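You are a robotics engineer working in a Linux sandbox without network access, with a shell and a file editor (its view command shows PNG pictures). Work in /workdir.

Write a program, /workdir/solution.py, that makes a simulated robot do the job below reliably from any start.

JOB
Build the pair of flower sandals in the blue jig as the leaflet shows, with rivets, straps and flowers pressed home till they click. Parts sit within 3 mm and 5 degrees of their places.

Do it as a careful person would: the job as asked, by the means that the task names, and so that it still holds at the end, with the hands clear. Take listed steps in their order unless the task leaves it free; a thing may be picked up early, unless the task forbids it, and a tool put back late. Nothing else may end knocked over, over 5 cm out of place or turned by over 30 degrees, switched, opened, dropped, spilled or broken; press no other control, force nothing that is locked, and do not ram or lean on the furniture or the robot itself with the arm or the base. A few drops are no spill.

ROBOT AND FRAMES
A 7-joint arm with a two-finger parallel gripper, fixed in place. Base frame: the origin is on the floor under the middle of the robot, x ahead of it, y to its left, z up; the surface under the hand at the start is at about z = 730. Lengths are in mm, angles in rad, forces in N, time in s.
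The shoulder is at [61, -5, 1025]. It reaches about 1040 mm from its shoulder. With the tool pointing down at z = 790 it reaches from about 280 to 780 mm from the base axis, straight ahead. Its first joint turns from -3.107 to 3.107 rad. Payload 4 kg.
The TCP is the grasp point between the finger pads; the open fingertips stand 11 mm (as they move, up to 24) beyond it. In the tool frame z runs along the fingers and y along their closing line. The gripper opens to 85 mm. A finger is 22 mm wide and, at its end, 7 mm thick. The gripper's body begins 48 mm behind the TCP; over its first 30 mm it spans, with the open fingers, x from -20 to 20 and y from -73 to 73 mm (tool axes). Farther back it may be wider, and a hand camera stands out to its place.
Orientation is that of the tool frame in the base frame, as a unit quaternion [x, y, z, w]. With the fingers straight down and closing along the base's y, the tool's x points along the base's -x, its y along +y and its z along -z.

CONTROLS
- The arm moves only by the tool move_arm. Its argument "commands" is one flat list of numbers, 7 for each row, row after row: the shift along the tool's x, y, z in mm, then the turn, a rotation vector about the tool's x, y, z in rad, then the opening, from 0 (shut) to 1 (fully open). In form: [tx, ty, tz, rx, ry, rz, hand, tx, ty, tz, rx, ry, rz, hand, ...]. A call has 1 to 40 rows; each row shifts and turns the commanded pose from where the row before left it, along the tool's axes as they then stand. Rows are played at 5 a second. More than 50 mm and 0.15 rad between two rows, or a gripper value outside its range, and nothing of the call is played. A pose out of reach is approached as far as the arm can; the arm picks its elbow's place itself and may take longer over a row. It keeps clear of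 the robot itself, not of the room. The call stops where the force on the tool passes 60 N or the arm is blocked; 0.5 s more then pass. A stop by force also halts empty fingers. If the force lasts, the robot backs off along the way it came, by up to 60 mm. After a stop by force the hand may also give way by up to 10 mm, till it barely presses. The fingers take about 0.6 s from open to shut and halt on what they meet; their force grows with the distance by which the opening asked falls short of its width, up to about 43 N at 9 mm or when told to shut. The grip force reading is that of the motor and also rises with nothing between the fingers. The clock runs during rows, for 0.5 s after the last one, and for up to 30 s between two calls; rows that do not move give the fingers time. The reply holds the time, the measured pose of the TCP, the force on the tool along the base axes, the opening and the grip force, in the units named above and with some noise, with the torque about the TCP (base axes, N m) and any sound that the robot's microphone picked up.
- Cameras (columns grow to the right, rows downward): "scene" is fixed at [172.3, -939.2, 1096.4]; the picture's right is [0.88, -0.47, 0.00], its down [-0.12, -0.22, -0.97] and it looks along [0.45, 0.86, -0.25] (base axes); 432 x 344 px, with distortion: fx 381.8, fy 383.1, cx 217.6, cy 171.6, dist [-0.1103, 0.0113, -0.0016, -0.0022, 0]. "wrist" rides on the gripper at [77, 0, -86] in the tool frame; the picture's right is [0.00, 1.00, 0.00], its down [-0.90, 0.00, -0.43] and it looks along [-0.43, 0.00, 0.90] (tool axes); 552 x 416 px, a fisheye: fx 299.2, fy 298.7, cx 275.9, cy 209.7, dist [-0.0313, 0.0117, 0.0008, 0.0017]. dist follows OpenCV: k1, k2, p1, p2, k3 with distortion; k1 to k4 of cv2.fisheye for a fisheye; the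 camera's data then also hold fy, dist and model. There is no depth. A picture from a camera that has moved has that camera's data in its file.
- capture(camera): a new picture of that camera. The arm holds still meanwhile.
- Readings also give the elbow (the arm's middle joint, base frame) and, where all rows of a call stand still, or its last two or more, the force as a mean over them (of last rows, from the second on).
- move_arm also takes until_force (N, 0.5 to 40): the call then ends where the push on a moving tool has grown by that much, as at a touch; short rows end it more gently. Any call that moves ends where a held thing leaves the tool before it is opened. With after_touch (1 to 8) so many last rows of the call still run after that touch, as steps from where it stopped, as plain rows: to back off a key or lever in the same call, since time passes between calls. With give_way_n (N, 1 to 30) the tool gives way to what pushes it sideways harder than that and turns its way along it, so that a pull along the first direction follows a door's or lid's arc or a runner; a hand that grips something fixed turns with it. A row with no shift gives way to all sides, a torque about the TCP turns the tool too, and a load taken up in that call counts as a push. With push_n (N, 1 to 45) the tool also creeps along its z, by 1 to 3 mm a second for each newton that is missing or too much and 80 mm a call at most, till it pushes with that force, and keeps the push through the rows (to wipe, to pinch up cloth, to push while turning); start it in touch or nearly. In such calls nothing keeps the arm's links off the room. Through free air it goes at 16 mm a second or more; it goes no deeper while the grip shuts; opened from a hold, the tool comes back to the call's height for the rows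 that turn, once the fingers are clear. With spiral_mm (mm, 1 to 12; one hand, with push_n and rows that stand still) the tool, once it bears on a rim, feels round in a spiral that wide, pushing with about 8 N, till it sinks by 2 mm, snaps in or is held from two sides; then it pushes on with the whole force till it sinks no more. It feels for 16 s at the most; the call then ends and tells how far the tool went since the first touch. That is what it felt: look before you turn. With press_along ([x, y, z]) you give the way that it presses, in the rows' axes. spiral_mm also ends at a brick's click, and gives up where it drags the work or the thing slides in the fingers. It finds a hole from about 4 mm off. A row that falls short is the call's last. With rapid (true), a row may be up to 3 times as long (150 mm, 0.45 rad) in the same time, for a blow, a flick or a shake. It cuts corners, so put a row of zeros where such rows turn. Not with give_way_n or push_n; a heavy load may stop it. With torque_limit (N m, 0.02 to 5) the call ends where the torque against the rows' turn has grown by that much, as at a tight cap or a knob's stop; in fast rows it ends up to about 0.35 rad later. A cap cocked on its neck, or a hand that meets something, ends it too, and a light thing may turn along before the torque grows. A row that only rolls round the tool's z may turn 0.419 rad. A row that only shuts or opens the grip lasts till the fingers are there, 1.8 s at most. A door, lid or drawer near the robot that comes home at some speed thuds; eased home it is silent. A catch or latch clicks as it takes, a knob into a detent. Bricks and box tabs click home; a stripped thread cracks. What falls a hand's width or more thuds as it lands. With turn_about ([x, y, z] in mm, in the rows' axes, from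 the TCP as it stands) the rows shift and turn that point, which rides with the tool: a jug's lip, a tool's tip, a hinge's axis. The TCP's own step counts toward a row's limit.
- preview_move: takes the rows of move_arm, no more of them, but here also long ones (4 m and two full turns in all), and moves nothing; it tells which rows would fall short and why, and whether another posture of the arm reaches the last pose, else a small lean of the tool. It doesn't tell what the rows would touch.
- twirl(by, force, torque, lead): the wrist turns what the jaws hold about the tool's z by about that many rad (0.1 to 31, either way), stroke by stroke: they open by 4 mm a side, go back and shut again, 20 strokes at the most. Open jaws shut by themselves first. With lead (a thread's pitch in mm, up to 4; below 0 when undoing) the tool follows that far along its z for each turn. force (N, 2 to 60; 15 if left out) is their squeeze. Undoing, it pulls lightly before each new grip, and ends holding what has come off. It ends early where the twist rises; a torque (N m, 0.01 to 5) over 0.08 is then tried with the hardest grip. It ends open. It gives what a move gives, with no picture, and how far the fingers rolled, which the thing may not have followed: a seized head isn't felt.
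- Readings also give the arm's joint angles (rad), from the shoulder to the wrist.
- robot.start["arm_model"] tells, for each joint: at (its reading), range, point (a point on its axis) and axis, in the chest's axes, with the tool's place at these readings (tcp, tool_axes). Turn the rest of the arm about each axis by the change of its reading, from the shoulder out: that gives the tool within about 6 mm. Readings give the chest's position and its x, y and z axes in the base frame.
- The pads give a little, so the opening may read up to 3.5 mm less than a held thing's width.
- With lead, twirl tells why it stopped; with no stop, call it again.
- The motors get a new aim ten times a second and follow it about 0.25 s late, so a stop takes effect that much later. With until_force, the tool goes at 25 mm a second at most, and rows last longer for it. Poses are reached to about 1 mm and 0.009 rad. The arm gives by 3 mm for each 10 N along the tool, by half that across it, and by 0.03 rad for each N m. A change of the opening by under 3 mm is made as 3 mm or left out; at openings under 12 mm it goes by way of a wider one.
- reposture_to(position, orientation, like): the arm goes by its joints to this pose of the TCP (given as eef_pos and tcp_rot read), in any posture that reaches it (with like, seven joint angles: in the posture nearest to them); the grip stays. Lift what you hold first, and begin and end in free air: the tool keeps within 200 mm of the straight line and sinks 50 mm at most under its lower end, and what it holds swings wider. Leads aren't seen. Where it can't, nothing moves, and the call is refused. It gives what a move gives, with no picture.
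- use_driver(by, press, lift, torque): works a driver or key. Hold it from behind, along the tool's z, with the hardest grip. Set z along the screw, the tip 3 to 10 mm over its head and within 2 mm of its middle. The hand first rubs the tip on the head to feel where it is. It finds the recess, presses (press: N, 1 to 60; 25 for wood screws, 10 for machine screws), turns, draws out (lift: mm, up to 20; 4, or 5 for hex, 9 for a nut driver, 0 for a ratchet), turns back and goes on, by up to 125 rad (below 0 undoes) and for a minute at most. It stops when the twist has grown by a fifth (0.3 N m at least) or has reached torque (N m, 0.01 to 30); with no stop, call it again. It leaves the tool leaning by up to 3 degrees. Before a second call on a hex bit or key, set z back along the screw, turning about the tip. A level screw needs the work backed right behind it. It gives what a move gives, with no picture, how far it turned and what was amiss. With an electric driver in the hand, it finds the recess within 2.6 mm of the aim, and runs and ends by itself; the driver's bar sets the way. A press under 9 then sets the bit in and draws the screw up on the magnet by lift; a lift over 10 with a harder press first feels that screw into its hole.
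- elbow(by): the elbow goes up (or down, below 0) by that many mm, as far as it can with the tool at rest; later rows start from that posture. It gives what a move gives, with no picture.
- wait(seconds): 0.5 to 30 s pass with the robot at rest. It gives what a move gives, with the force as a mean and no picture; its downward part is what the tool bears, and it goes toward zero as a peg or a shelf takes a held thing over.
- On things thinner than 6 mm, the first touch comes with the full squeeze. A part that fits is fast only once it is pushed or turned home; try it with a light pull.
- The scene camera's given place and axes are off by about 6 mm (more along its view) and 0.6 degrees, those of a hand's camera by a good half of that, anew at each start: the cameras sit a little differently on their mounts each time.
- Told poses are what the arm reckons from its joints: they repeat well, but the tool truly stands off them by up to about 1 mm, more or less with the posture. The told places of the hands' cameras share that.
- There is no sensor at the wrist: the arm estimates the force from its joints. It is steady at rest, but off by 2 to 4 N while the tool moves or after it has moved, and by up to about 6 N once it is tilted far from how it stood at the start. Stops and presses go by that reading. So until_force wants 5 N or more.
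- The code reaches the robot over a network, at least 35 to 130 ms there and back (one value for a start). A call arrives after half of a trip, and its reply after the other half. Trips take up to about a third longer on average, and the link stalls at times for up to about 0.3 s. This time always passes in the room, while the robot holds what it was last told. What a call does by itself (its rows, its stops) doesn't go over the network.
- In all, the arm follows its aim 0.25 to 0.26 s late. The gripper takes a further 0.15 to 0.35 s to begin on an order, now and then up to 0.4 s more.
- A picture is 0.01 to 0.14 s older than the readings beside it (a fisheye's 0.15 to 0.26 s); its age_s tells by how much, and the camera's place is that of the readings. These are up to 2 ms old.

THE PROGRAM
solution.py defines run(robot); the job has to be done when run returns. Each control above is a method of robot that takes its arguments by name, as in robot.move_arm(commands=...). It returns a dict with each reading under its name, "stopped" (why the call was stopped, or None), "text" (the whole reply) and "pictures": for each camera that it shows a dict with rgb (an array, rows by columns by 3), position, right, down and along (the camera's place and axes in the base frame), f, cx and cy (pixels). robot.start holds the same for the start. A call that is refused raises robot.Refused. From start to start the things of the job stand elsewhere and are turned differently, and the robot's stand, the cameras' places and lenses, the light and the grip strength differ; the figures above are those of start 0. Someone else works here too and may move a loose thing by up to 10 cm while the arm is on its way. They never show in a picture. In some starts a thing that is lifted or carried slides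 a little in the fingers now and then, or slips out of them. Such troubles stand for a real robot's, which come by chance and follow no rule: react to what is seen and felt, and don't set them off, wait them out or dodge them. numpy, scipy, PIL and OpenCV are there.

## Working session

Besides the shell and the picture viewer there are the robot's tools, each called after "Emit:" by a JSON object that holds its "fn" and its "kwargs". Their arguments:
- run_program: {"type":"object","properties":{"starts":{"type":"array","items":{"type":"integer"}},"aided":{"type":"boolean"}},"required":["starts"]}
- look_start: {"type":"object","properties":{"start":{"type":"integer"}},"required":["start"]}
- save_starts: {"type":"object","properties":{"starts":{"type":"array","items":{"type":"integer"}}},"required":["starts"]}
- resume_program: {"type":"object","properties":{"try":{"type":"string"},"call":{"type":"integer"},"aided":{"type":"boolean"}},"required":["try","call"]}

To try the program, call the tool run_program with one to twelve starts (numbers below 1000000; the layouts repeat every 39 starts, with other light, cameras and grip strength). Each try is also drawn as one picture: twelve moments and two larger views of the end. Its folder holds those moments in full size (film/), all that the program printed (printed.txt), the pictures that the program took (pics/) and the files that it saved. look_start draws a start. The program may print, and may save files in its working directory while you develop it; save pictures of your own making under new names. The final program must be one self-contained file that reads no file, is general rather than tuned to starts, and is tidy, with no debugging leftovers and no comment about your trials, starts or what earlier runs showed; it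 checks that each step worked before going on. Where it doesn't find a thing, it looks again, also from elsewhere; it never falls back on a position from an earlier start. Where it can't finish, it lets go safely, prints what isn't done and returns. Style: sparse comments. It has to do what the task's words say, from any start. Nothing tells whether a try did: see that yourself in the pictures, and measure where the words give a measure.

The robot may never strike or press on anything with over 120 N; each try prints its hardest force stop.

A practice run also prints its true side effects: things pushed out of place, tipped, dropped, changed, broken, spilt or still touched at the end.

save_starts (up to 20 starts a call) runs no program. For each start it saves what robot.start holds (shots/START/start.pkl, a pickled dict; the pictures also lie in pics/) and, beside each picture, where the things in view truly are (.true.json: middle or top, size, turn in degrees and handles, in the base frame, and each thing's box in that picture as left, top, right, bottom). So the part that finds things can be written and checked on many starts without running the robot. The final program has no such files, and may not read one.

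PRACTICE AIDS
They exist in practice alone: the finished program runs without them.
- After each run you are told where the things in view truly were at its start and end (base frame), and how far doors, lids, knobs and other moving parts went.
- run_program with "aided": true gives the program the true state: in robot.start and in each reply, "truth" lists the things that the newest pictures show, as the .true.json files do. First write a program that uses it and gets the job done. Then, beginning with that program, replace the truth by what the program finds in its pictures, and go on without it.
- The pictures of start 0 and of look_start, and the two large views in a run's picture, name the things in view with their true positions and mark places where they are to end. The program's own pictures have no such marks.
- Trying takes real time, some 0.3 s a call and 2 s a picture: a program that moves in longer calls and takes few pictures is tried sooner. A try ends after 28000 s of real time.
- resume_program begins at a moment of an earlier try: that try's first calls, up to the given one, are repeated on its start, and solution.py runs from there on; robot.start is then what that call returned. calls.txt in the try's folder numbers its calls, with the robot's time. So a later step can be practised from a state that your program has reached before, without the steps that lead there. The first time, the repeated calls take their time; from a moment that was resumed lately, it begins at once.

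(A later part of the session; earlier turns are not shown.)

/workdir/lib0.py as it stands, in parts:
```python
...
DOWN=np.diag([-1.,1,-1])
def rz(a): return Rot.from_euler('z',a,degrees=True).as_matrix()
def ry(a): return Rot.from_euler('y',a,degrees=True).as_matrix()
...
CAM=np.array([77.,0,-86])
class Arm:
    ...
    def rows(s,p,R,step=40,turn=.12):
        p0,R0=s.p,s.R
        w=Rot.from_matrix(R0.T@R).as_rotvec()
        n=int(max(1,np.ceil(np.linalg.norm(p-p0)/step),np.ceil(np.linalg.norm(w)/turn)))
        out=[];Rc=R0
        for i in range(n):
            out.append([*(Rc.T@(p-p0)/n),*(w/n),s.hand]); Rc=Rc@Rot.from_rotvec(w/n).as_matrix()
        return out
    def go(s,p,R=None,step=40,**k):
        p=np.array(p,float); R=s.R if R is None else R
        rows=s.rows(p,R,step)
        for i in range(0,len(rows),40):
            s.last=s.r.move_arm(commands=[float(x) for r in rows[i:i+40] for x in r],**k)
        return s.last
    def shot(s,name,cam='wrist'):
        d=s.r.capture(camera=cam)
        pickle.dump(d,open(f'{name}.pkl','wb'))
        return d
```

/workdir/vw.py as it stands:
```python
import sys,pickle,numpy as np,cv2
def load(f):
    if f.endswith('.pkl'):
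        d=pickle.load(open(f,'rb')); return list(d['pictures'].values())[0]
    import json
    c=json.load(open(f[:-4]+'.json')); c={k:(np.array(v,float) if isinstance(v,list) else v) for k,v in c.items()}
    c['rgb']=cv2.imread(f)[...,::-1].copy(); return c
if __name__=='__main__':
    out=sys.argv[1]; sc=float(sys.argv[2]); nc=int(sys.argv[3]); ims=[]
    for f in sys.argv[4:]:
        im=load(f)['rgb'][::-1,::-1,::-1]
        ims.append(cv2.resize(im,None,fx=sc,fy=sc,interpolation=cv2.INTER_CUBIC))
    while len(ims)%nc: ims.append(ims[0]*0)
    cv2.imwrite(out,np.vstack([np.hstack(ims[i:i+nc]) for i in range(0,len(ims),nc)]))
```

View /workdir/v/ov0.png

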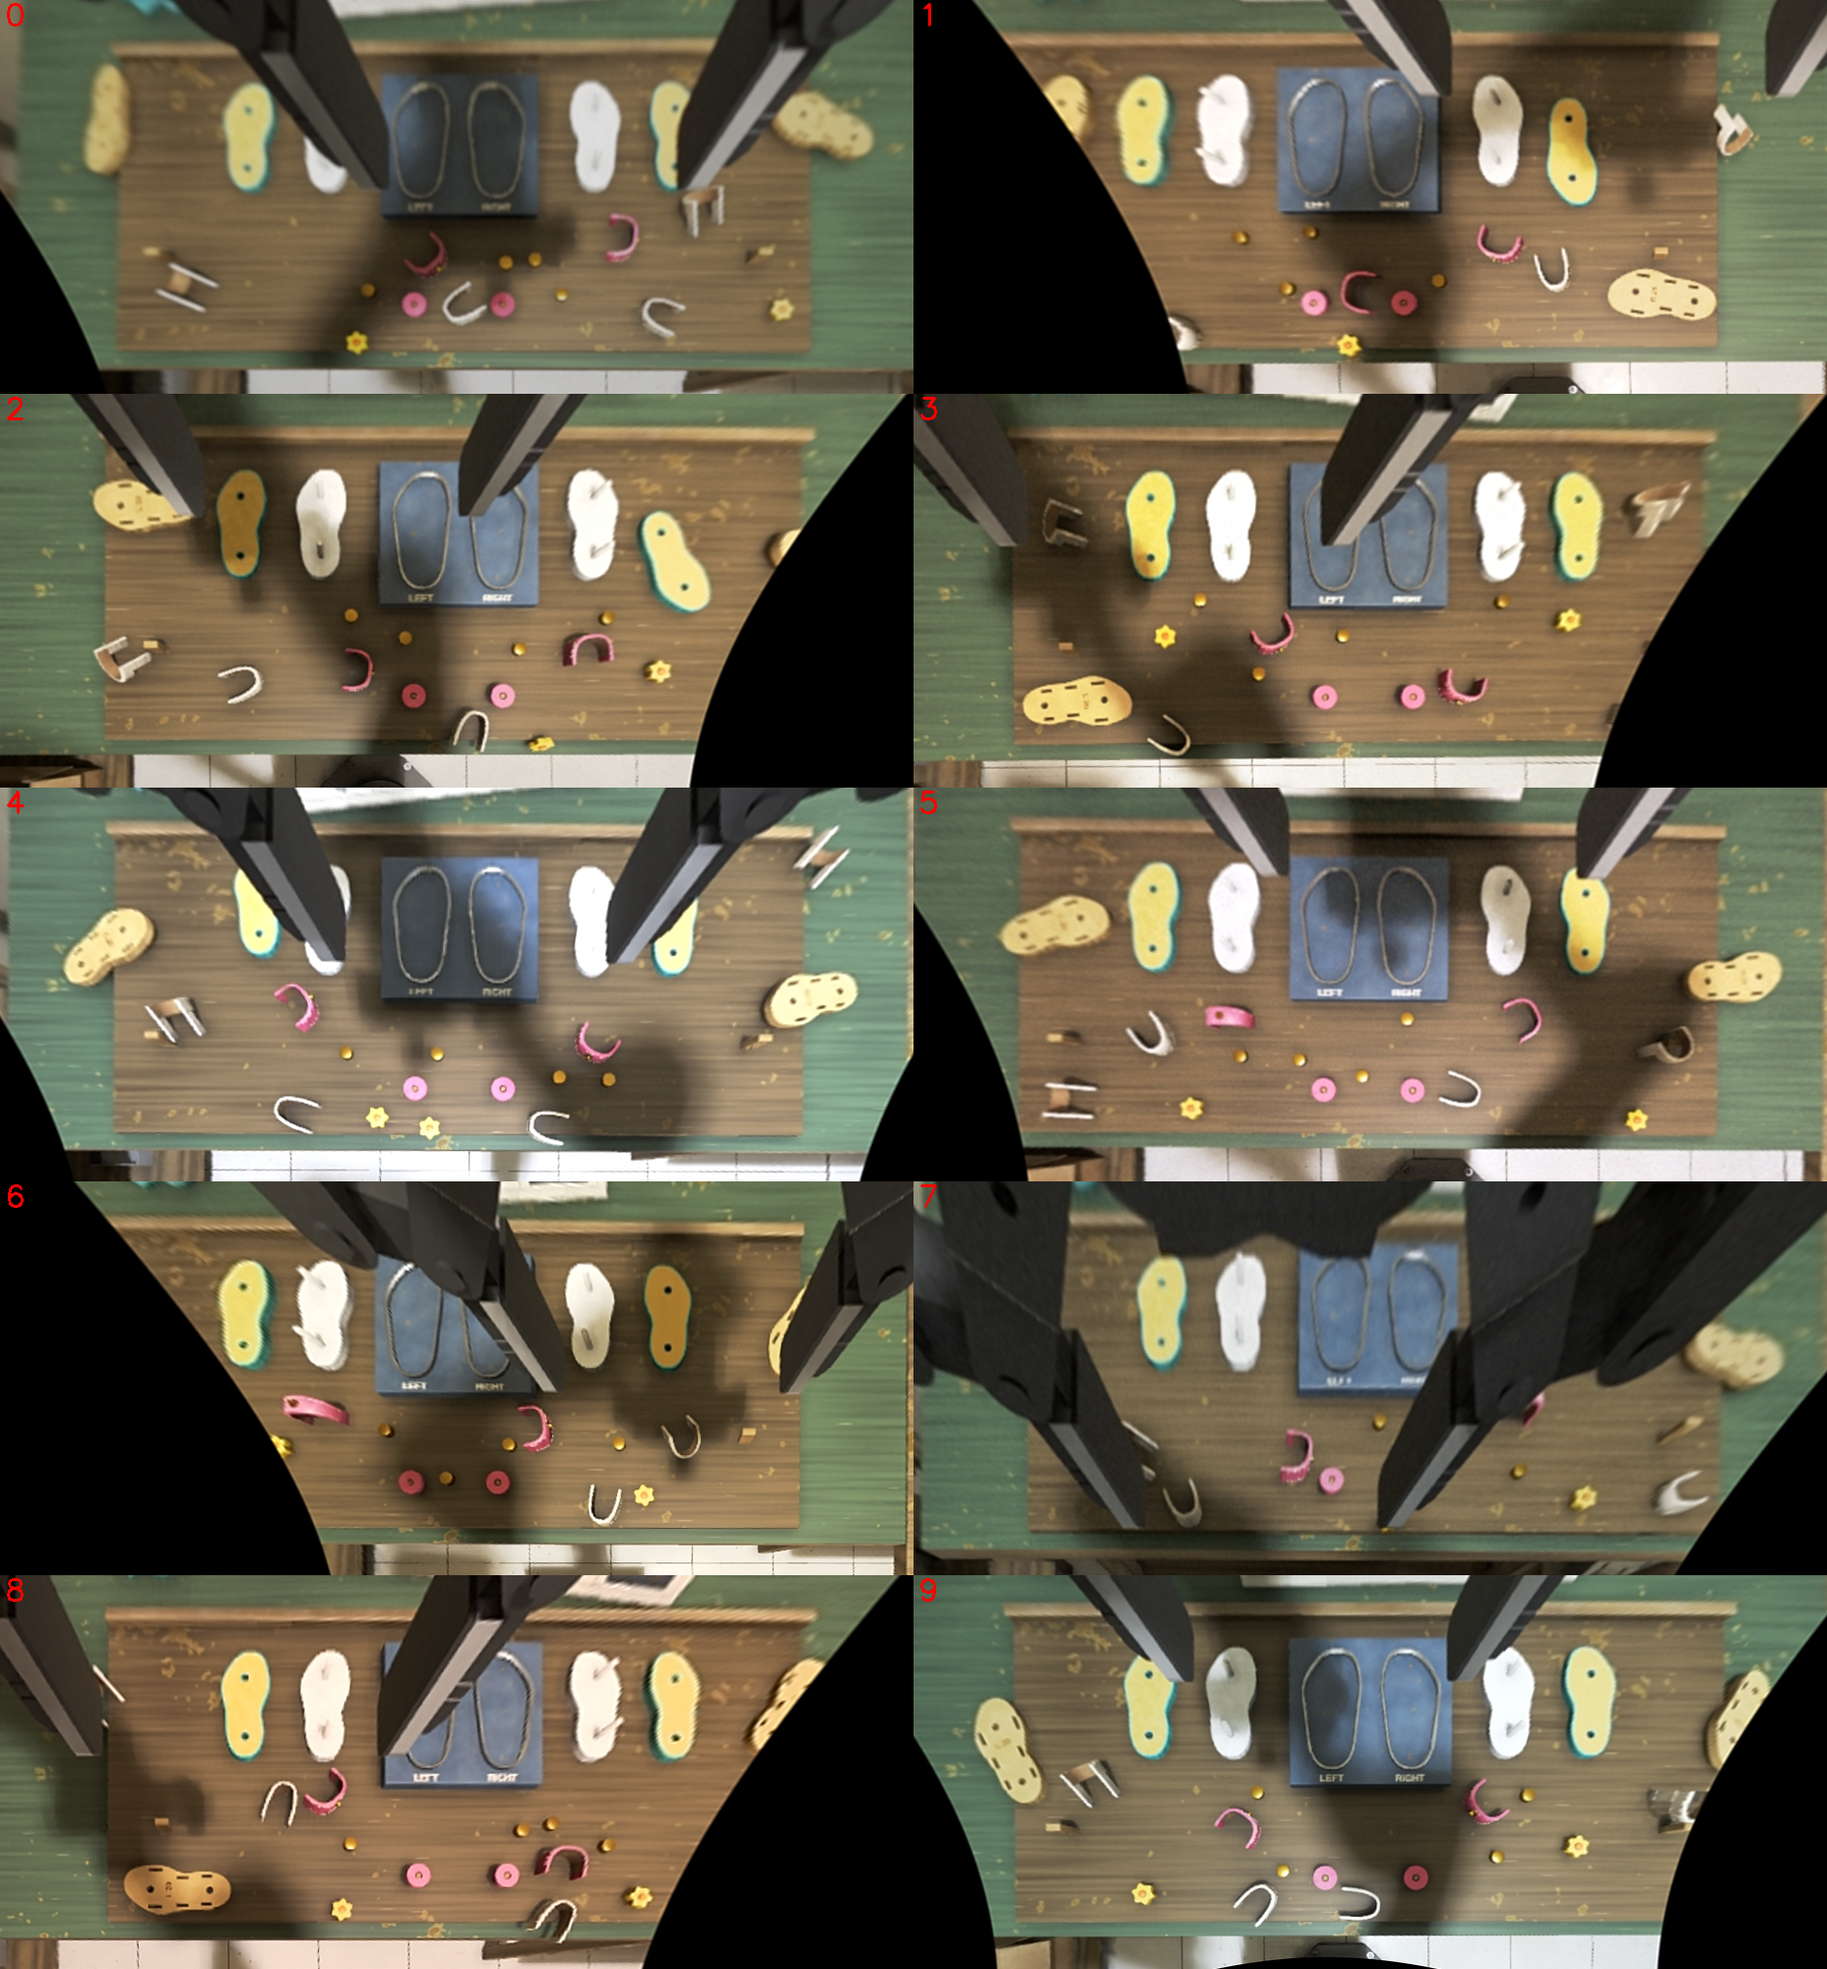

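View /workdir/v/ov1.png

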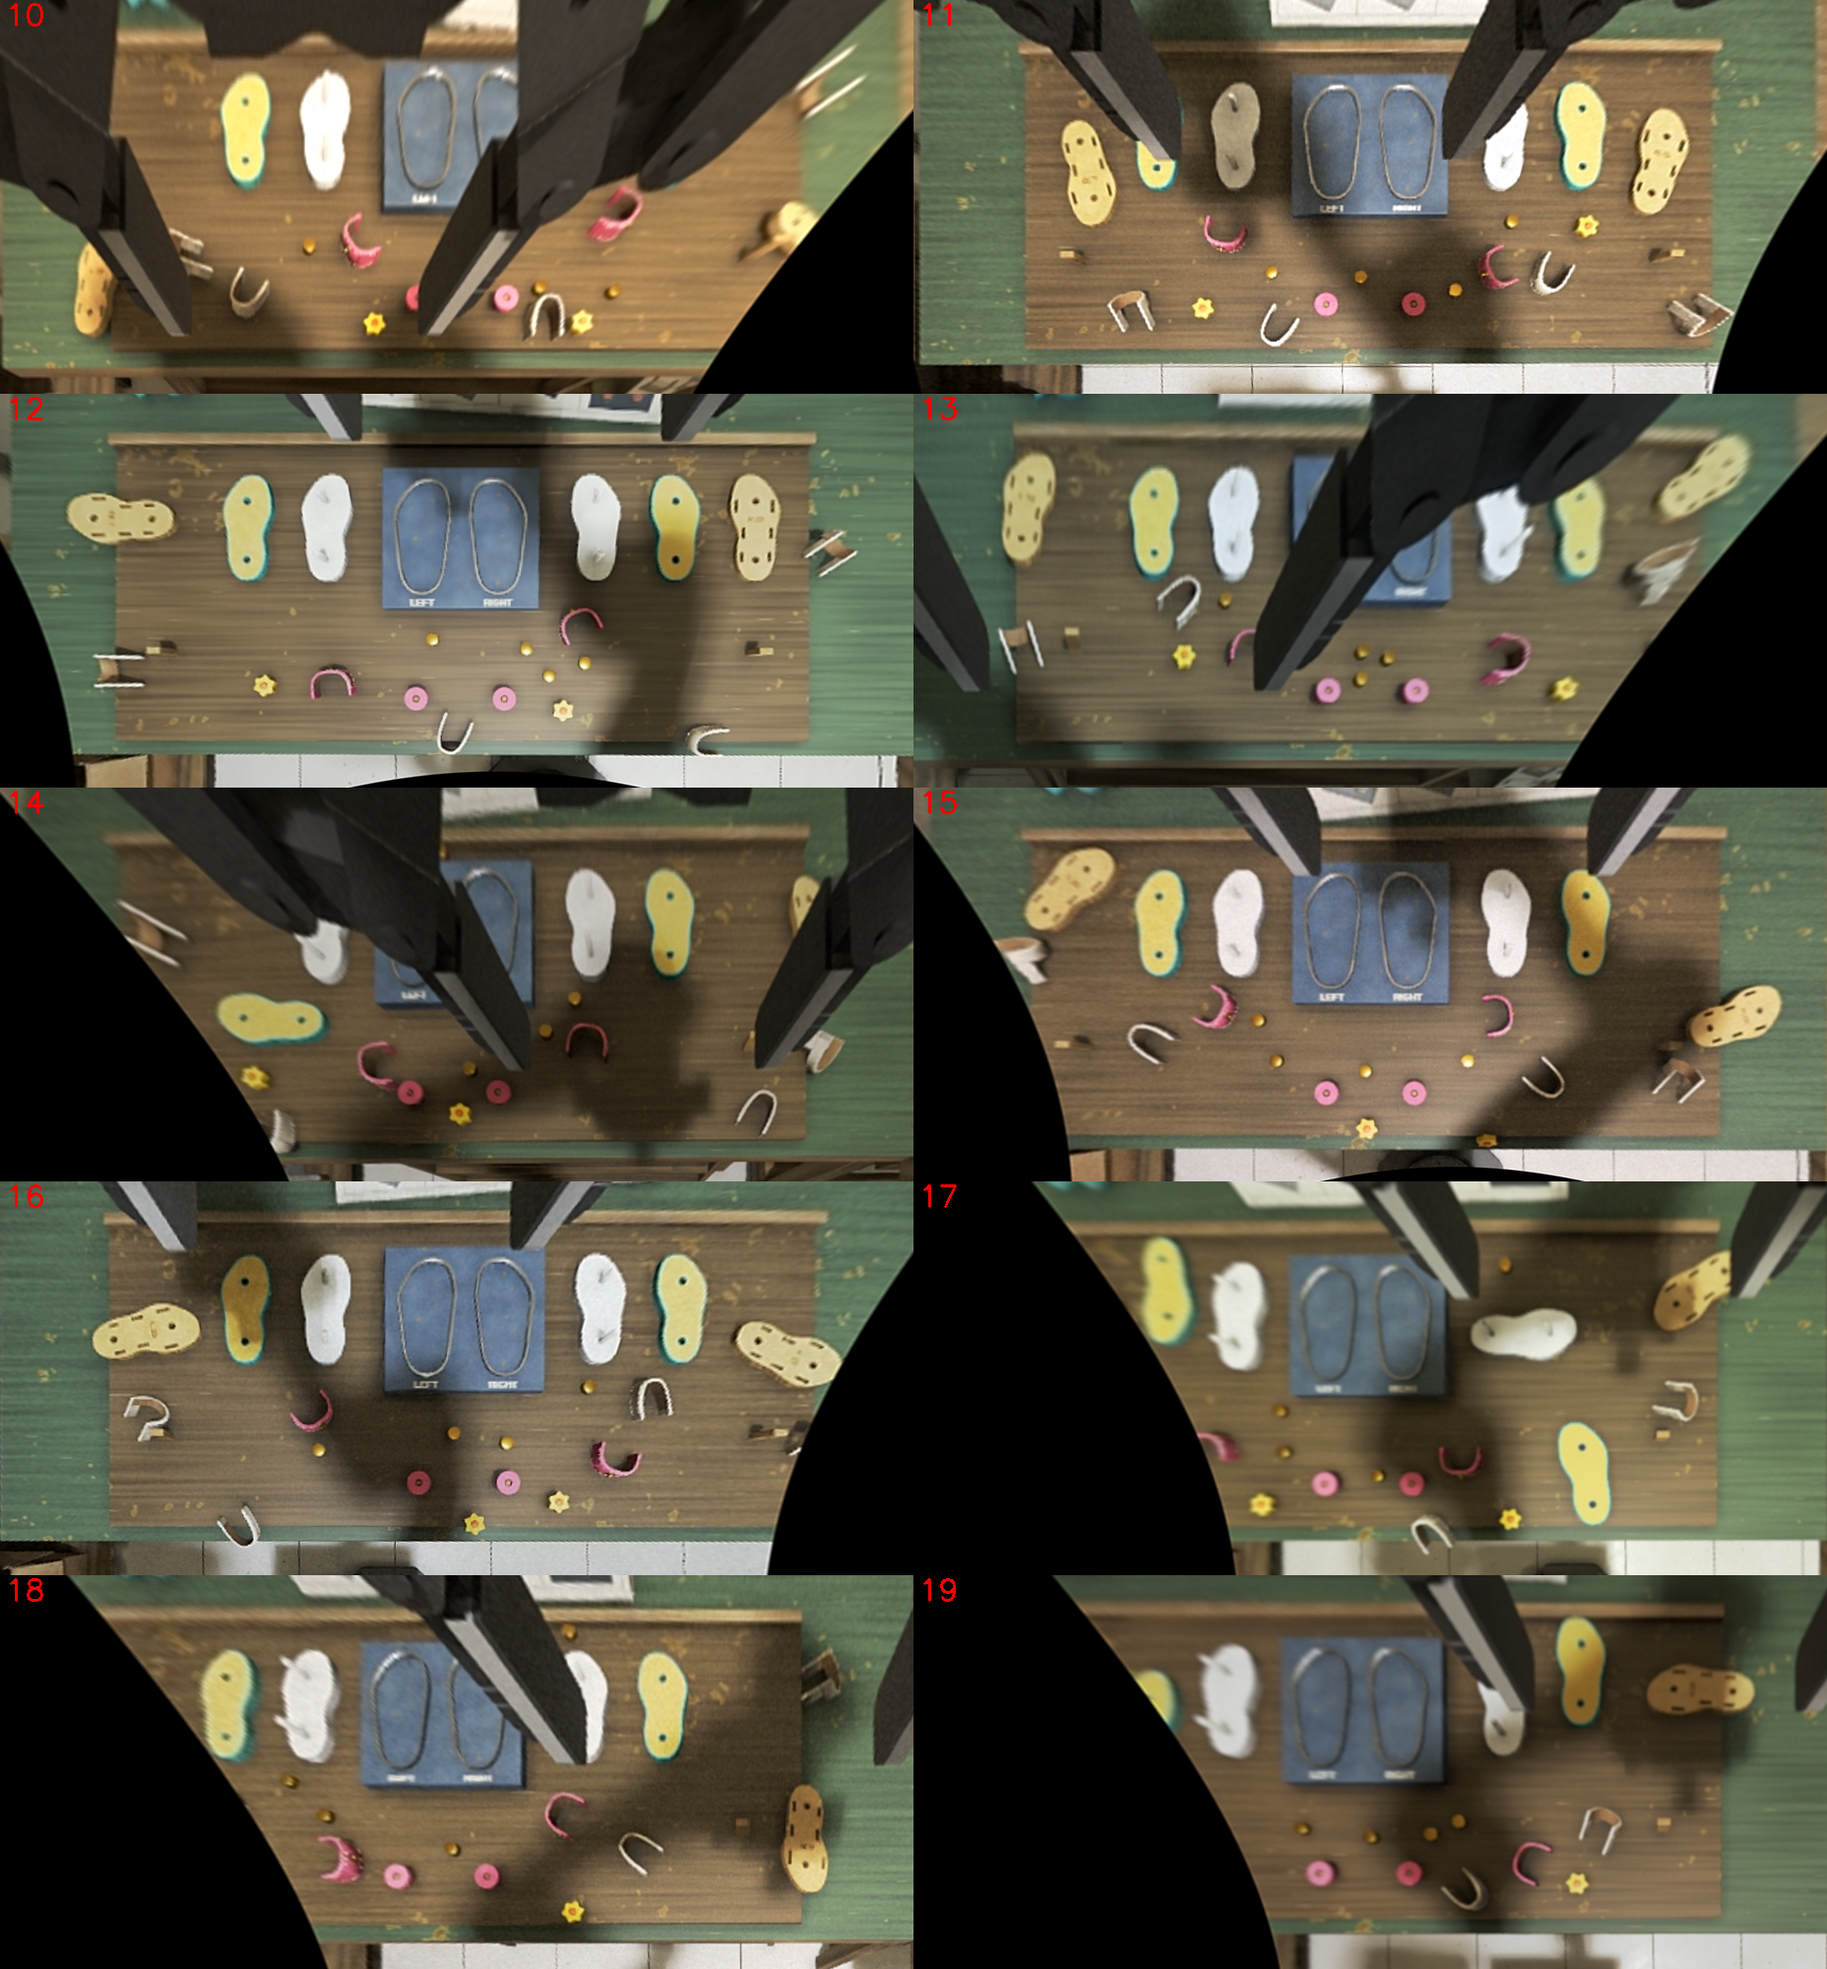

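```bash
cd /workdir; python3 -c "import torch" 2>&1 | tail -1; python3 -c "import numba" 2>&1 | tail -1; which gcc g++; free -g | head -2; pip list 2>/dev/null | head -40
cat > kin.py <<'E'
import numpy as np
from scipy.spatial.transform import Rotation as Rot
def rotv(w):
    a=np.linalg.norm(w)
    if a<1e-12: return np.eye(3)
    k=np.asarray(w)/a; K=np.array([[0,-k[2],k[1]],[k[2],0,-k[0]],[-k[1],k[0],0]])
    return np.eye(3)+np.sin(a)*K+(1-np.cos(a))*K@K
def logr(R): return Rot.from_matrix(R).as_rotvec()
class Kin:
    def __init__(s,start):
        m=start['arm_model']; C=np.array(start['chest axes'],float).T; c=np.array(start['chest position'],float)
        s.q0=np.array(m['at']); s.lim=np.array(m['range'])
        s.pt=np.array(m['point'])@C.T+c; s.ax=np.array(m['axis'])@C.T; s.ax/=np.linalg.norm(s.ax,axis=1)[:,None]
        s.tcp=C@np.array(m['tcp'])+c; s.R0=Rot.from_matrix(C@np.array(m['tool_axes']).T).as_matrix()
    def fk(s,q):
        R=np.eye(3);t=np.zeros(3);P=[];A=[]
        for i in range(7):
            P.append(R@s.pt[i]+t);A.append(R@s.ax[i])
            R=R@rotv(s.ax[i]*(q[i]-s.q0[i])); t=P[-1]-R@s.pt[i]
        return R@s.tcp+t,R@s.R0,np.array(P),np.array(A)
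    def ik(s,p,R,q,margin=.1,n=60):
        q=np.array(q,float); lo=s.lim[:,0]+margin; hi=s.lim[:,1]-margin
        for i in range(n):
            pc,Rc,P,A=s.fk(q)
            e=np.r_[(p-pc)/300,logr(R@Rc.T)]
            if np.linalg.norm(e)<3e-4: return q
            J=np.vstack([np.cross(A,pc-P).T/300,A.T])
            d=J.T@np.linalg.solve(J@J.T+1e-3*np.eye(6),e)
            q=np.clip(q+d*min(1,.5/np.abs(d).max()),lo,hi)
        return None
E
cat lib0.py kin.py > solution.py; cat >> solution.py <<'E'
def run(robot):
    a=Arm(robot); K=Kin(robot.start)
    def rep(tag,r):
        a.last=r; p,R,_,_=K.fk(r['joint angles'])
        print(tag,'t',r['time'],r['eef_pos'],np.round(logr(a.R@(rz(180)@DOWN).T),4),'fk err',np.round(p-a.p,1),r['joint angles'],r['force'],r['gripper_width'],r['stopped'])
    p=np.array([560,55,900.]);R=rz(180)@DOWN
    q=K.ik(p,R,[0,.6,0,1.5,0,1.,0]); print(q)
    r=robot.reposture_to(position=list(p),orientation=list(Rot.from_matrix(R).as_quat()),like=list(q)); print(r['text']); print(r.keys()); rep('rp',r)
    def mv(*rows,**k):
        rep(str(rows[0])+f'x{len(rows)}',robot.move_arm(commands=[float(x) for r in rows for x in r],**k))
    for i in range(3): mv([0,0,0,0,0,0,1])
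    for i in range(6): mv([.3,0,0,0,0,0,1])
    for i in range(6): mv([0,-.3,0,0,0,0,1])
    for i in range(4): mv([0,0,1,0,0,0,1])
    for i in range(4): mv([0,0,0,0,0,.005,1])
    for i in range(3):
        mv([20,0,0,0,0,0,1]); mv([-20,0,0,0,0,0,1])
    for i in range(2):
        mv(*[[0,0,20,0,0,0,1]]*3); mv(*[[0,0,0,0,0,0,1]]*3); mv(*[[0,0,-20,0,0,0,1]]*3)
    for i in range(2):
        mv(*[[0,0,2,0,0,0,1]]*10); mv(*[[0,0,-2,0,0,0,1]]*10)
    for h in (.75,.5,.25,0.1,0,1):
        mv([0,0,0,0,0,0,h]); a.shot(f'h{h}')
    robot.capture(camera='scene')
E
```

```text
ModuleNotFoundError: No module named 'torch'
ModuleNotFoundError: No module named 'numba'
               total        used        free      shared  buff/cache   available
Mem:               3           0           3           0           0           3which: no gcc in (/usr/local/sbin:/usr/local/bin:/usr/sbin:/usr/bin:/sbin:/bin)
which: no g++ in (/usr/local/sbin:/usr/local/bin:/usr/sbin:/usr/bin:/sbin:/bin)
```

Emit:
{"fn": "run_program", "kwargs": {"starts": [1]}}

```text
start 1: the program ran to its end; ended at 57 s after 53 calls; force stops 0; side effects: none; picture: runs/004_start1/film.png
truly, at the start (base frame, mm): left outsole middle [585.0, 225.0, 755.0], turned -90.0 degrees; left midsole middle [585.0, 325.0, 743.0], turned -90.0 degrees; left footbed middle [585.0, 425.0, 743.0], turned -90.0 degrees; heel cushion middle [370.0, 110.0, 749.0], turned -90.0 degrees; right outsole middle [585.0, -115.0, 755.0], turned -90.0 degrees; right midsole middle [559.0, -205.0, 743.0], turned 93.0 degrees; right footbed middle [378.0, -319.0, 743.0], turned -10.0 degrees; heel cushion middle [370.0, 0.0, 749.0], turned -90.0 degrees; sole rivet middle [460.0, 121.0, 743.0], turned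 -176.0 degrees; sole rivet middle [389.0, 150.0, 743.0], turned 78.0 degrees; toe strap middle [384.0, 55.0, 748.0], turned 170.0 degrees; flower button middle [338.0, 328.0, 745.0], turned 97.0 degrees; instep strap middle [332.0, 283.0, 747.0], turned -19.0 degrees; heel strap middle [446.0, 454.0, 747.0], turned 14.0 degrees; sole rivet middle [453.0, 208.0, 743.0], turned -158.0 degrees; sole rivet middle [398.0, -40.0, 743.0], turned -33.0 degrees
truly, at the end (base frame, mm): left outsole middle [585.0, 225.0, 755.0], turned -90.0 degrees; left midsole middle [585.0, 325.0, 743.0], turned -90.0 degrees; left footbed middle [585.0, 425.0, 743.0], turned -90.0 degrees; heel cushion middle [370.0, 110.0, 749.0], turned -90.0 degrees; right outsole middle [585.0, -115.0, 755.0], turned -90.0 degrees; right midsole middle [559.0, -205.0, 743.0], turned 93.0 degrees; right footbed middle [378.0, -319.0, 743.0], turned -10.0 degrees; heel cushion middle [370.0, 0.0, 749.0], turned -90.0 degrees; sole rivet middle [460.0, 121.0, 743.0], turned -176.0 degrees; sole rivet middle [389.0, 150.0, 743.0], turned 78.0 degrees; toe strap middle [384.0, 55.0, 748.0], turned 170.0 degrees; flower button middle [338.0, 328.0, 745.0], turned 97.0 degrees; instep strap middle [332.0, 283.0, 747.0], turned -19.0 degrees; heel strap middle [446.0, 454.0, 747.0], turned 14.0 degrees; sole rivet middle [453.0, 208.0, 743.0], turned -158.0 degrees; sole rivet middle [398.0, -40.0, 743.0], turned -33.0 degrees
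 -0.14] [0.5, 0.3, 0.6] 85.3 None
[0, 0, -20, 0, 0, 0, 1]x3 t 34.2 [561.6, 56.7, 895.6] [ 0.    0.   -0.02] fk err [ 0.4 -0.   0.2] [0.101, 0.602, -0.014, 1.527, 0.01, 1.012, -0.138] [1.4, -0.5, -1.5] 85.3 None
[0, 0, 20, 0, 0, 0, 1]x3 t 35.4 [561.9, 56.5, 836.2] [ 0.    0.   -0.02] fk err [0.4 0.8 0.4] [0.103, 0.686, -0.012, 1.593, 0.01, 0.862, -0.138] [-0.7, -1.0, 1.2] 85.3 None
[0, 0, 0, 0, 0, 0, 1]x3 t 36.6 [561.6, 56.5, 836.3] [ 0.    0.   -0.02] fk err [ 0.4 -0.3 -0.1] [0.101, 0.686, -0.012, 1.595, 0.01, 0.86, -0.138] [-0.6, -1.0, 1.0] 85.3 None
[0, 0, -20, 0, 0, 0, 1]x3 t 37.8 [561.7, 56.7, 896.0] [ 0.    0.   -0.02] fk err [ 0.3  0.2 -0.2] [0.101, 0.602, -0.014, 1.527, 0.009, 1.012, -0.138] [0.3, 0.5, -1.3] 85.3 None
[0, 0, 2, 0, 0, 0, 1]x10 t 40.4 [561.2, 57.1, 875.7] [ 0.    0.   -0.02] fk err [ 0.7 -0.2  0.2] [0.103, 0.628, -0.012, 1.553, 0.01, 0.96, -0.138] [-0.6, -0.8, -0.7] 85.3 None
[0, 0, -2, 0, 0, 0, 1]x10 t 43.0 [561.7, 56.7, 896.1] [ 0.    0.   -0.02] fk err [-0.3  0.2 -0.3] [0.101, 0.602, -0.014, 1.527, 0.009, 1.014, -0.136] [-0.4, -2.4, 0.6] 85.3 None
[0, 0, 2, 0, 0, 0, 1]x10 t 45.6 [561.9, 56.8, 875.9] [ 0.    0.   -0.02] fk err [-0.1  0.   0.2] [0.103, 0.628, -0.012, 1.552, 0.01, 0.962, -0.138] [1.0, -0.2, -0.5] 85.3 None
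[0, 0, -2, 0, 0, 0, 1]x10 t 48.2 [561.5, 56.9, 895.8] [ 0.    0.   -0.02] fk err [-0.2 -0.   0.5] [0.103, 0.6, -0.012, 1.529, 0.009, 1.012, -0.138] [-0.7, -0.7, -1.1] 85.3 None
[0, 0, 0, 0, 0, 0, 0.75]x1 t 49.4 [561.5, 56.9, 895.7] [ 0.    0.   -0.02] fk err [-0.2 -0.   0.6] [0.103, 0.6, -0.012, 1.529, 0.009, 1.012, -0.138] [-0.6, -0.7, -1.1] 64.0 None
[0, 0, 0, 0, 0, 0, 0.5]x1 t 50.9 [561.5, 56.9, 895.7] [ 0.    0.   -0.02] fk err [-0.2 -0.   0.6] [0.103, 0.6, -0.012, 1.529, 0.009, 1.012, -0.138] [-0.6, -0.6, -1.0] 42.1 None
[0, 0, 0, 0, 0, 0, 0.25]x1 t 52.2 [561.5, 56.9, 895.7] [ 0.    0.   -0.02] fk err [-0.2 -0.   0.6] [0.103, 0.6, -0.012, 1.529, 0.009, 1.012, -0.138] [-0.6, -0.7, -1.1] 21.3 None
[0, 0, 0, 0, 0, 0, 0.1]x1 t 53.6 [561.5, 56.9, 895.7] [ 0.    0.   -0.02] fk err [-0.2 -0.   0.6] [0.103, 0.6, -0.012, 1.529, 0.009, 1.012, -0.138] [-0.6, -0.7, -1.0] 8.4 None
[0, 0, 0, 0, 0, 0, 0]x1 t 54.9 [561.5, 56.9, 895.7] [ 0.    0.   -0.02] fk err [-0.2 -0.   0.6] [0.103, 0.6, -0.012, 1.529, 0.009, 1.012, -0.138] [-0.6, -0.7, -1.1] 0.0 None
[0, 0, 0, 0, 0, 0, 1]x1 t 56.6 [561.5, 56.9, 895.7] [ 0.    0.   -0.02] fk err [-0.2 -0.   0.6] [0.103, 0.6, -0.012, 1.529, 0.009, 1.012, -0.138] [-0.6, -0.7, -1.1] 85.3 None
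```

```bash
cd /workdir; head -50 runs/004_start1/printed.txt | sed 's/fk err.*//' | cut -c1-250; ls runs/004_start1/film; R=runs/004_start1; python3 vw.py v/a.png 1.1 3 $R/h1.pkl $R/h0.75.pkl $R/h0.5.pkl $R/h0.25.pkl $R/h0.1.pkl $R/h0.pkl
```

```text
[ 0.1041371   0.59252454 -0.00368562  1.52899188  0.00224392  1.02017999
 -0.10829379]
time: 7.3
eef_pos: [559.9, 55.0, 899.6]
tcp_rot: [1.0, -0.001, 0.0, 0.0]
force: [0.2, -0.5, 0.6]
moment: [0.07, 0.01, -0.11]
gripper_width: 85.3
gripper_force: 0.2
joint angles: [0.094, 0.593, -0.021, 1.529, 0.014, 1.019, -0.12]
elbow: [295.0, 17.0, 1373.9]
chest position: [0.1, 0.2, 1024.9]
chest axes: [[1.0, 0.0, 0.0], [0.0, 1.0, 0.0], [0.0, 0.0, 1.0]]
dict_keys(['stopped', 'text', 'time', 'eef_pos', 'tcp_rot', 'force', 'moment', 'gripper_width', 'gripper_force', 'joint angles', 'elbow', 'chest position', 'chest axes', 'pictures'])
rp t 7.3 [559.9, 55.0, 899.6] [ 0.     0.    -0.002] 
[0, 0, 0, 0, 0, 0, 1]x1 t 8.1 [560.0, 54.9, 899.6] [ 0.     0.    -0.002] 
[0, 0, 0, 0, 0, 0, 1]x1 t 8.9 [560.0, 54.9, 899.7] [ 0.     0.    -0.002] 
[0, 0, 0, 0, 0, 0, 1]x1 t 9.7 [560.0, 54.9, 899.7] [ 0.     0.    -0.002] 
[0.3, 0, 0, 0, 0, 0, 1]x1 t 10.6 [560.0, 54.9, 899.7] [ 0.     0.    -0.002] 
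[0.3, 0, 0, 0, 0, 0, 1]x1 t 11.4 [560.0, 54.9, 899.7] [ 0.     0.    -0.002] 
[0.3, 0, 0, 0, 0, 0, 1]x1 t 12.2 [560.6, 55.0, 899.6] [ 0.     0.    -0.002] 
[0.3, 0, 0, 0, 0, 0, 1]x1 t 13.0 [560.7, 55.0, 899.8] [ 0.     0.    -0.002] 
[0.3, 0, 0, 0, 0, 0, 1]x1 t 13.8 [561.5, 54.2, 899.8] [ 0.     0.    -0.002] 
[0.3, 0, 0, 0, 0, 0, 1]x1 t 14.6 [562.0, 55.4, 899.7] [ 0.     0.    -0.002] 
[0, -0.3, 0, 0, 0, 0, 1]x1 t 15.4 [561.9, 55.3, 899.6] [ 0.     0.    -0.002] 
[0, -0.3, 0, 0, 0, 0, 1]x1 t 16.2 [562.0, 55.3, 899.7] [ 0.     0.    -0.002] 
[0, -0.3, 0, 0, 0, 0, 1]x1 t 17.0 [561.9, 55.3, 899.6] [ 0.     0.    -0.002] 
[0, -0.3, 0, 0, 0, 0, 1]x1 t 17.8 [561.1, 56.0, 899.7] [ 0.     0.    -0.002] 
[0, -0.3, 0, 0, 0, 0, 1]x1 t 18.6 [561.9, 56.8, 900.0] [ 0.     0.    -0.002] 
[0, -0.3, 0, 0, 0, 0, 1]x1 t 19.4 [561.8, 56.7, 899.9] [ 0.     0.    -0.002] 
[0, 0, 1, 0, 0, 0, 1]x1 t 20.2 [561.8, 56.8, 899.0] [ 0.     0.    -0.002] 
[0, 0, 1, 0, 0, 0, 1]x1 t 21.0 [561.9, 56.6, 897.5] [ 0.     0.    -0.002] 
[0, 0, 1, 0, 0, 0, 1]x1 t 21.8 [561.8, 56.5, 896.7] [ 0.     0.    -0.002] 
[0, 0, 1, 0, 0, 0, 1]x1 t 22.6 [561.8, 56.5, 896.6] [ 0.     0.    -0.002] 
[0, 0, 0, 0, 0, 0.005, 1]x1 t 23.4 [561.9, 56.7, 895.6] [ 0.     0.    -0.002] 
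[0, 0, 0, 0, 0, 0.005, 1]x1 t 24.2 [561.8, 56.8, 895.5] [ 0.    0.   -0.01] 
[0, 0, 0, 0, 0, 0.005, 1]x1 t 25.0 [561.8, 56.7, 895.5] [ 0.    0.   -0.01] 
[0, 0, 0, 0, 0, 0.005, 1]x1 t 25.8 [561.8, 56.7, 895.5] [ 0.    0.   -0.02] 
[20, 0, 0, 0, 0, 0, 1]x1 t 26.6 [582.2, 56.4, 896.7] [ 0.    0.   -0.02] 
[-20, 0, 0, 0, 0, 0, 1]x1 t 27.4 [561.6, 56.9, 895.8] [-0.    -0.002 -0.02 ] 
[20, 0, 0, 0, 0, 0, 1]x1 t 28.2 [582.0, 55.9, 895.9] [ 0.    0.   -0.02] 
[-20, 0, 0, 0, 0, 0, 1]x1 t 29.0 [561.8, 57.2, 896.2] [-0.    -0.002 -0.02 ] 
[20, 0, 0, 0, 0, 0, 1]x1 t 29.8 [582.2, 56.7, 896.0] [ 0.    0.   -0.02] 
[-20, 0, 0, 0, 0, 0, 1]x1 t 30.6 [561.0, 56.6, 895.7] [-0.    -0.002 -0.02 ] 
[0, 0, 20, 0, 0, 0, 1]x3 t 31.8 [562.0, 56.7, 835.5] [ 0.     0.002 -0.02 ] 
[0, 0, 0, 0, 0, 0, 1]x3 t 33.0 [561.8, 56.8, 836.2] [ 0.    0.   -0.02] 
[0, 0, -20, 0, 0, 0, 1]x3 t 34.2 [561.6, 56.7, 895.6] [ 0.    0.   -0.02] 
[0, 0, 20, 0, 0, 0, 1]x3 t 35.4 [561.9, 56.5, 836.2] [ 0.    0.   -0.02] 
[0, 0, 0, 0, 0, 0, 1]x3 t 36.6 [561.6, 56.5, 836.3] [ 0.    0.   -0.02] 
[0, 0, -20, 0, 0, 0, 1]x3 t 37.8 [561.7, 56.7, 896.0] [ 0.    0.   -0.02] 
00_0s.png
01_7s.png
02_13s.png
03_19s.png
04_24s.png
05_30s.png
06_35s.png
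07_43s.png
08_48s.png
09_54s.png
10_57s.png
11_57s.png
```

View /workdir/v/a.png

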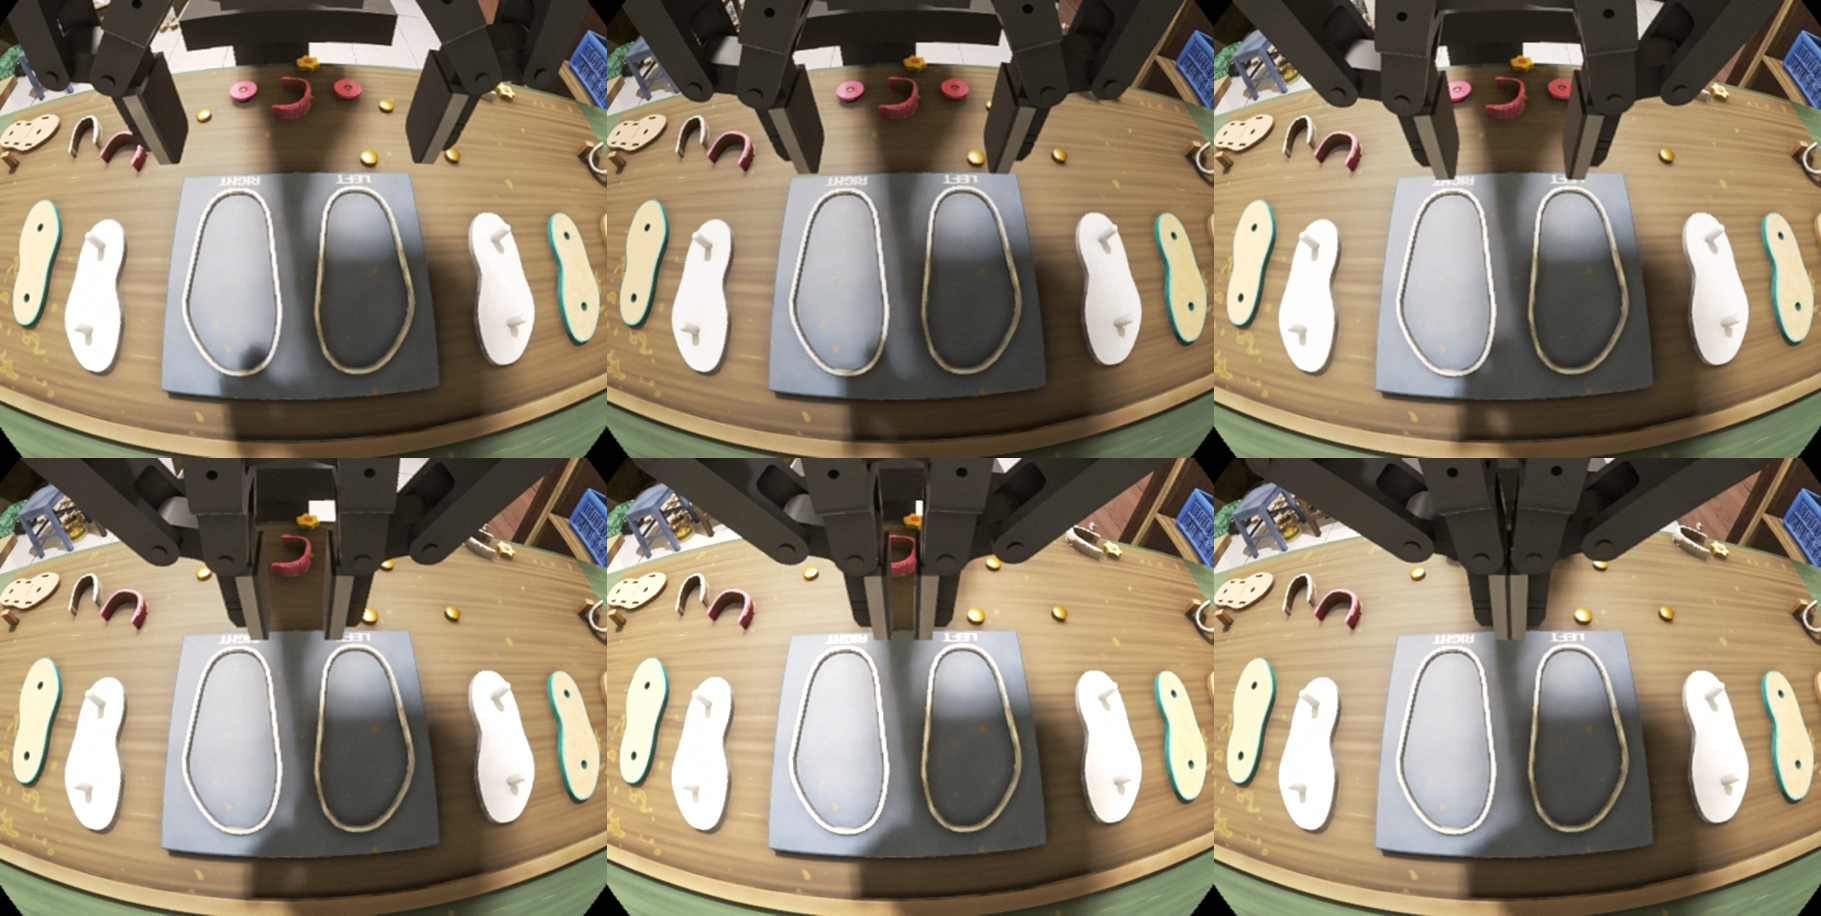

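```bash
cd /workdir
cat > lib1.py <<'E'
class Arm2(Arm):
    def __init__(s,robot):
        super().__init__(robot); s.K=Kin(robot.start)
    def solve(s,p,R):
        best=None; q0=np.array(s.last['joint angles']); a=-np.arctan2(p[1],p[0]-60)
        for sw in (0,.6,-.6):
          for j7 in (-2,0,2):
            q=s.K.ik(p,R,[-a+sw*.5,.7,sw,1.5,0,1.,j7])
            if q is None: continue
            c=abs(q[2])+abs(q[4])*.3+.05*np.abs(q-q0).sum()
            if best is None or c<best[0]: best=(c,q)
        return None if best is None else best[1]
    def jump(s,p,R):
        q=s.solve(p,R)
        if q is None: print('no ik',p); return False
        if s.p[2]<880: s.go(s.p*[1,1,0]+[0,0,890])
        p1=np.array([p[0],p[1],max(p[2],890)]); q1=s.K.ik(p1,R,q)
        if q1 is None: print('no ik2',p); return False
        try: s.last=s.r.reposture_to(position=list(p1),orientation=list(Rot.from_matrix(R).as_quat()),like=list(q1))
        except s.r.Refused as e: print('refused',e); return False
        s.go(p,R); s.last=s.r.move_arm(commands=[0,0,0,0,0,0,s.hand])
        if s.last['stopped']: print(s.last['stopped'])
        return True
    def view(s,name,tgt,dist,zen,az,pitch):
        # camera at zenith angle zen from the target toward azimuth az; pitch>0 lowers the camera side
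        cam=np.array(tgt,float)+dist*np.array([np.sin(np.radians(zen))*np.cos(np.radians(az)),np.sin(np.radians(zen))*np.sin(np.radians(az)),np.cos(np.radians(zen))])
        R=rz(az+180)@ry(-pitch)@DOWN
        p=cam-R@CAM
        if s.jump(p,R):
            d=s.r.capture(camera='wrist'); d['last']=s.last; pickle.dump(d,open(name+'.pkl','wb'))
            print(name,np.round(p),np.round(cam))
E
cat lib0.py kin.py lib1.py > solution.py; cat >> solution.py <<'E'
def run(robot):
    a=Arm2(robot)
    T={t['name']:t for t in robot.start['truth']}
    J=np.array([585,55,750.])
    i=0
    for az in (180,135,90,45,0,-45,-90,-135):
        for (d,zen,pitch) in ((190,0,-25),(170,30,0)):
            a.view(f'jig{i}',J,d,zen,az,pitch); i+=1
    for nm,c in (('fb',[378,-319,747]),('mid',[585,325,747]),('out',[585,225,750]),('toe',[384,55,748]),('ins',[332,283,747]),('heel',[446,454,747])):
        i=0
        for az in (170,90,0,-90):
            for (d,zen,pitch) in ((165,0,-25),(125,50,35)):
                a.view(f'{nm}{i}',c,d,zen,az,pitch); i+=1
                if nm=='toe' and az==90: pickle.dump(robot.capture(camera='scene'),open(f'scene{i}.pkl','wb'))
E
```

```text
(no output)
```

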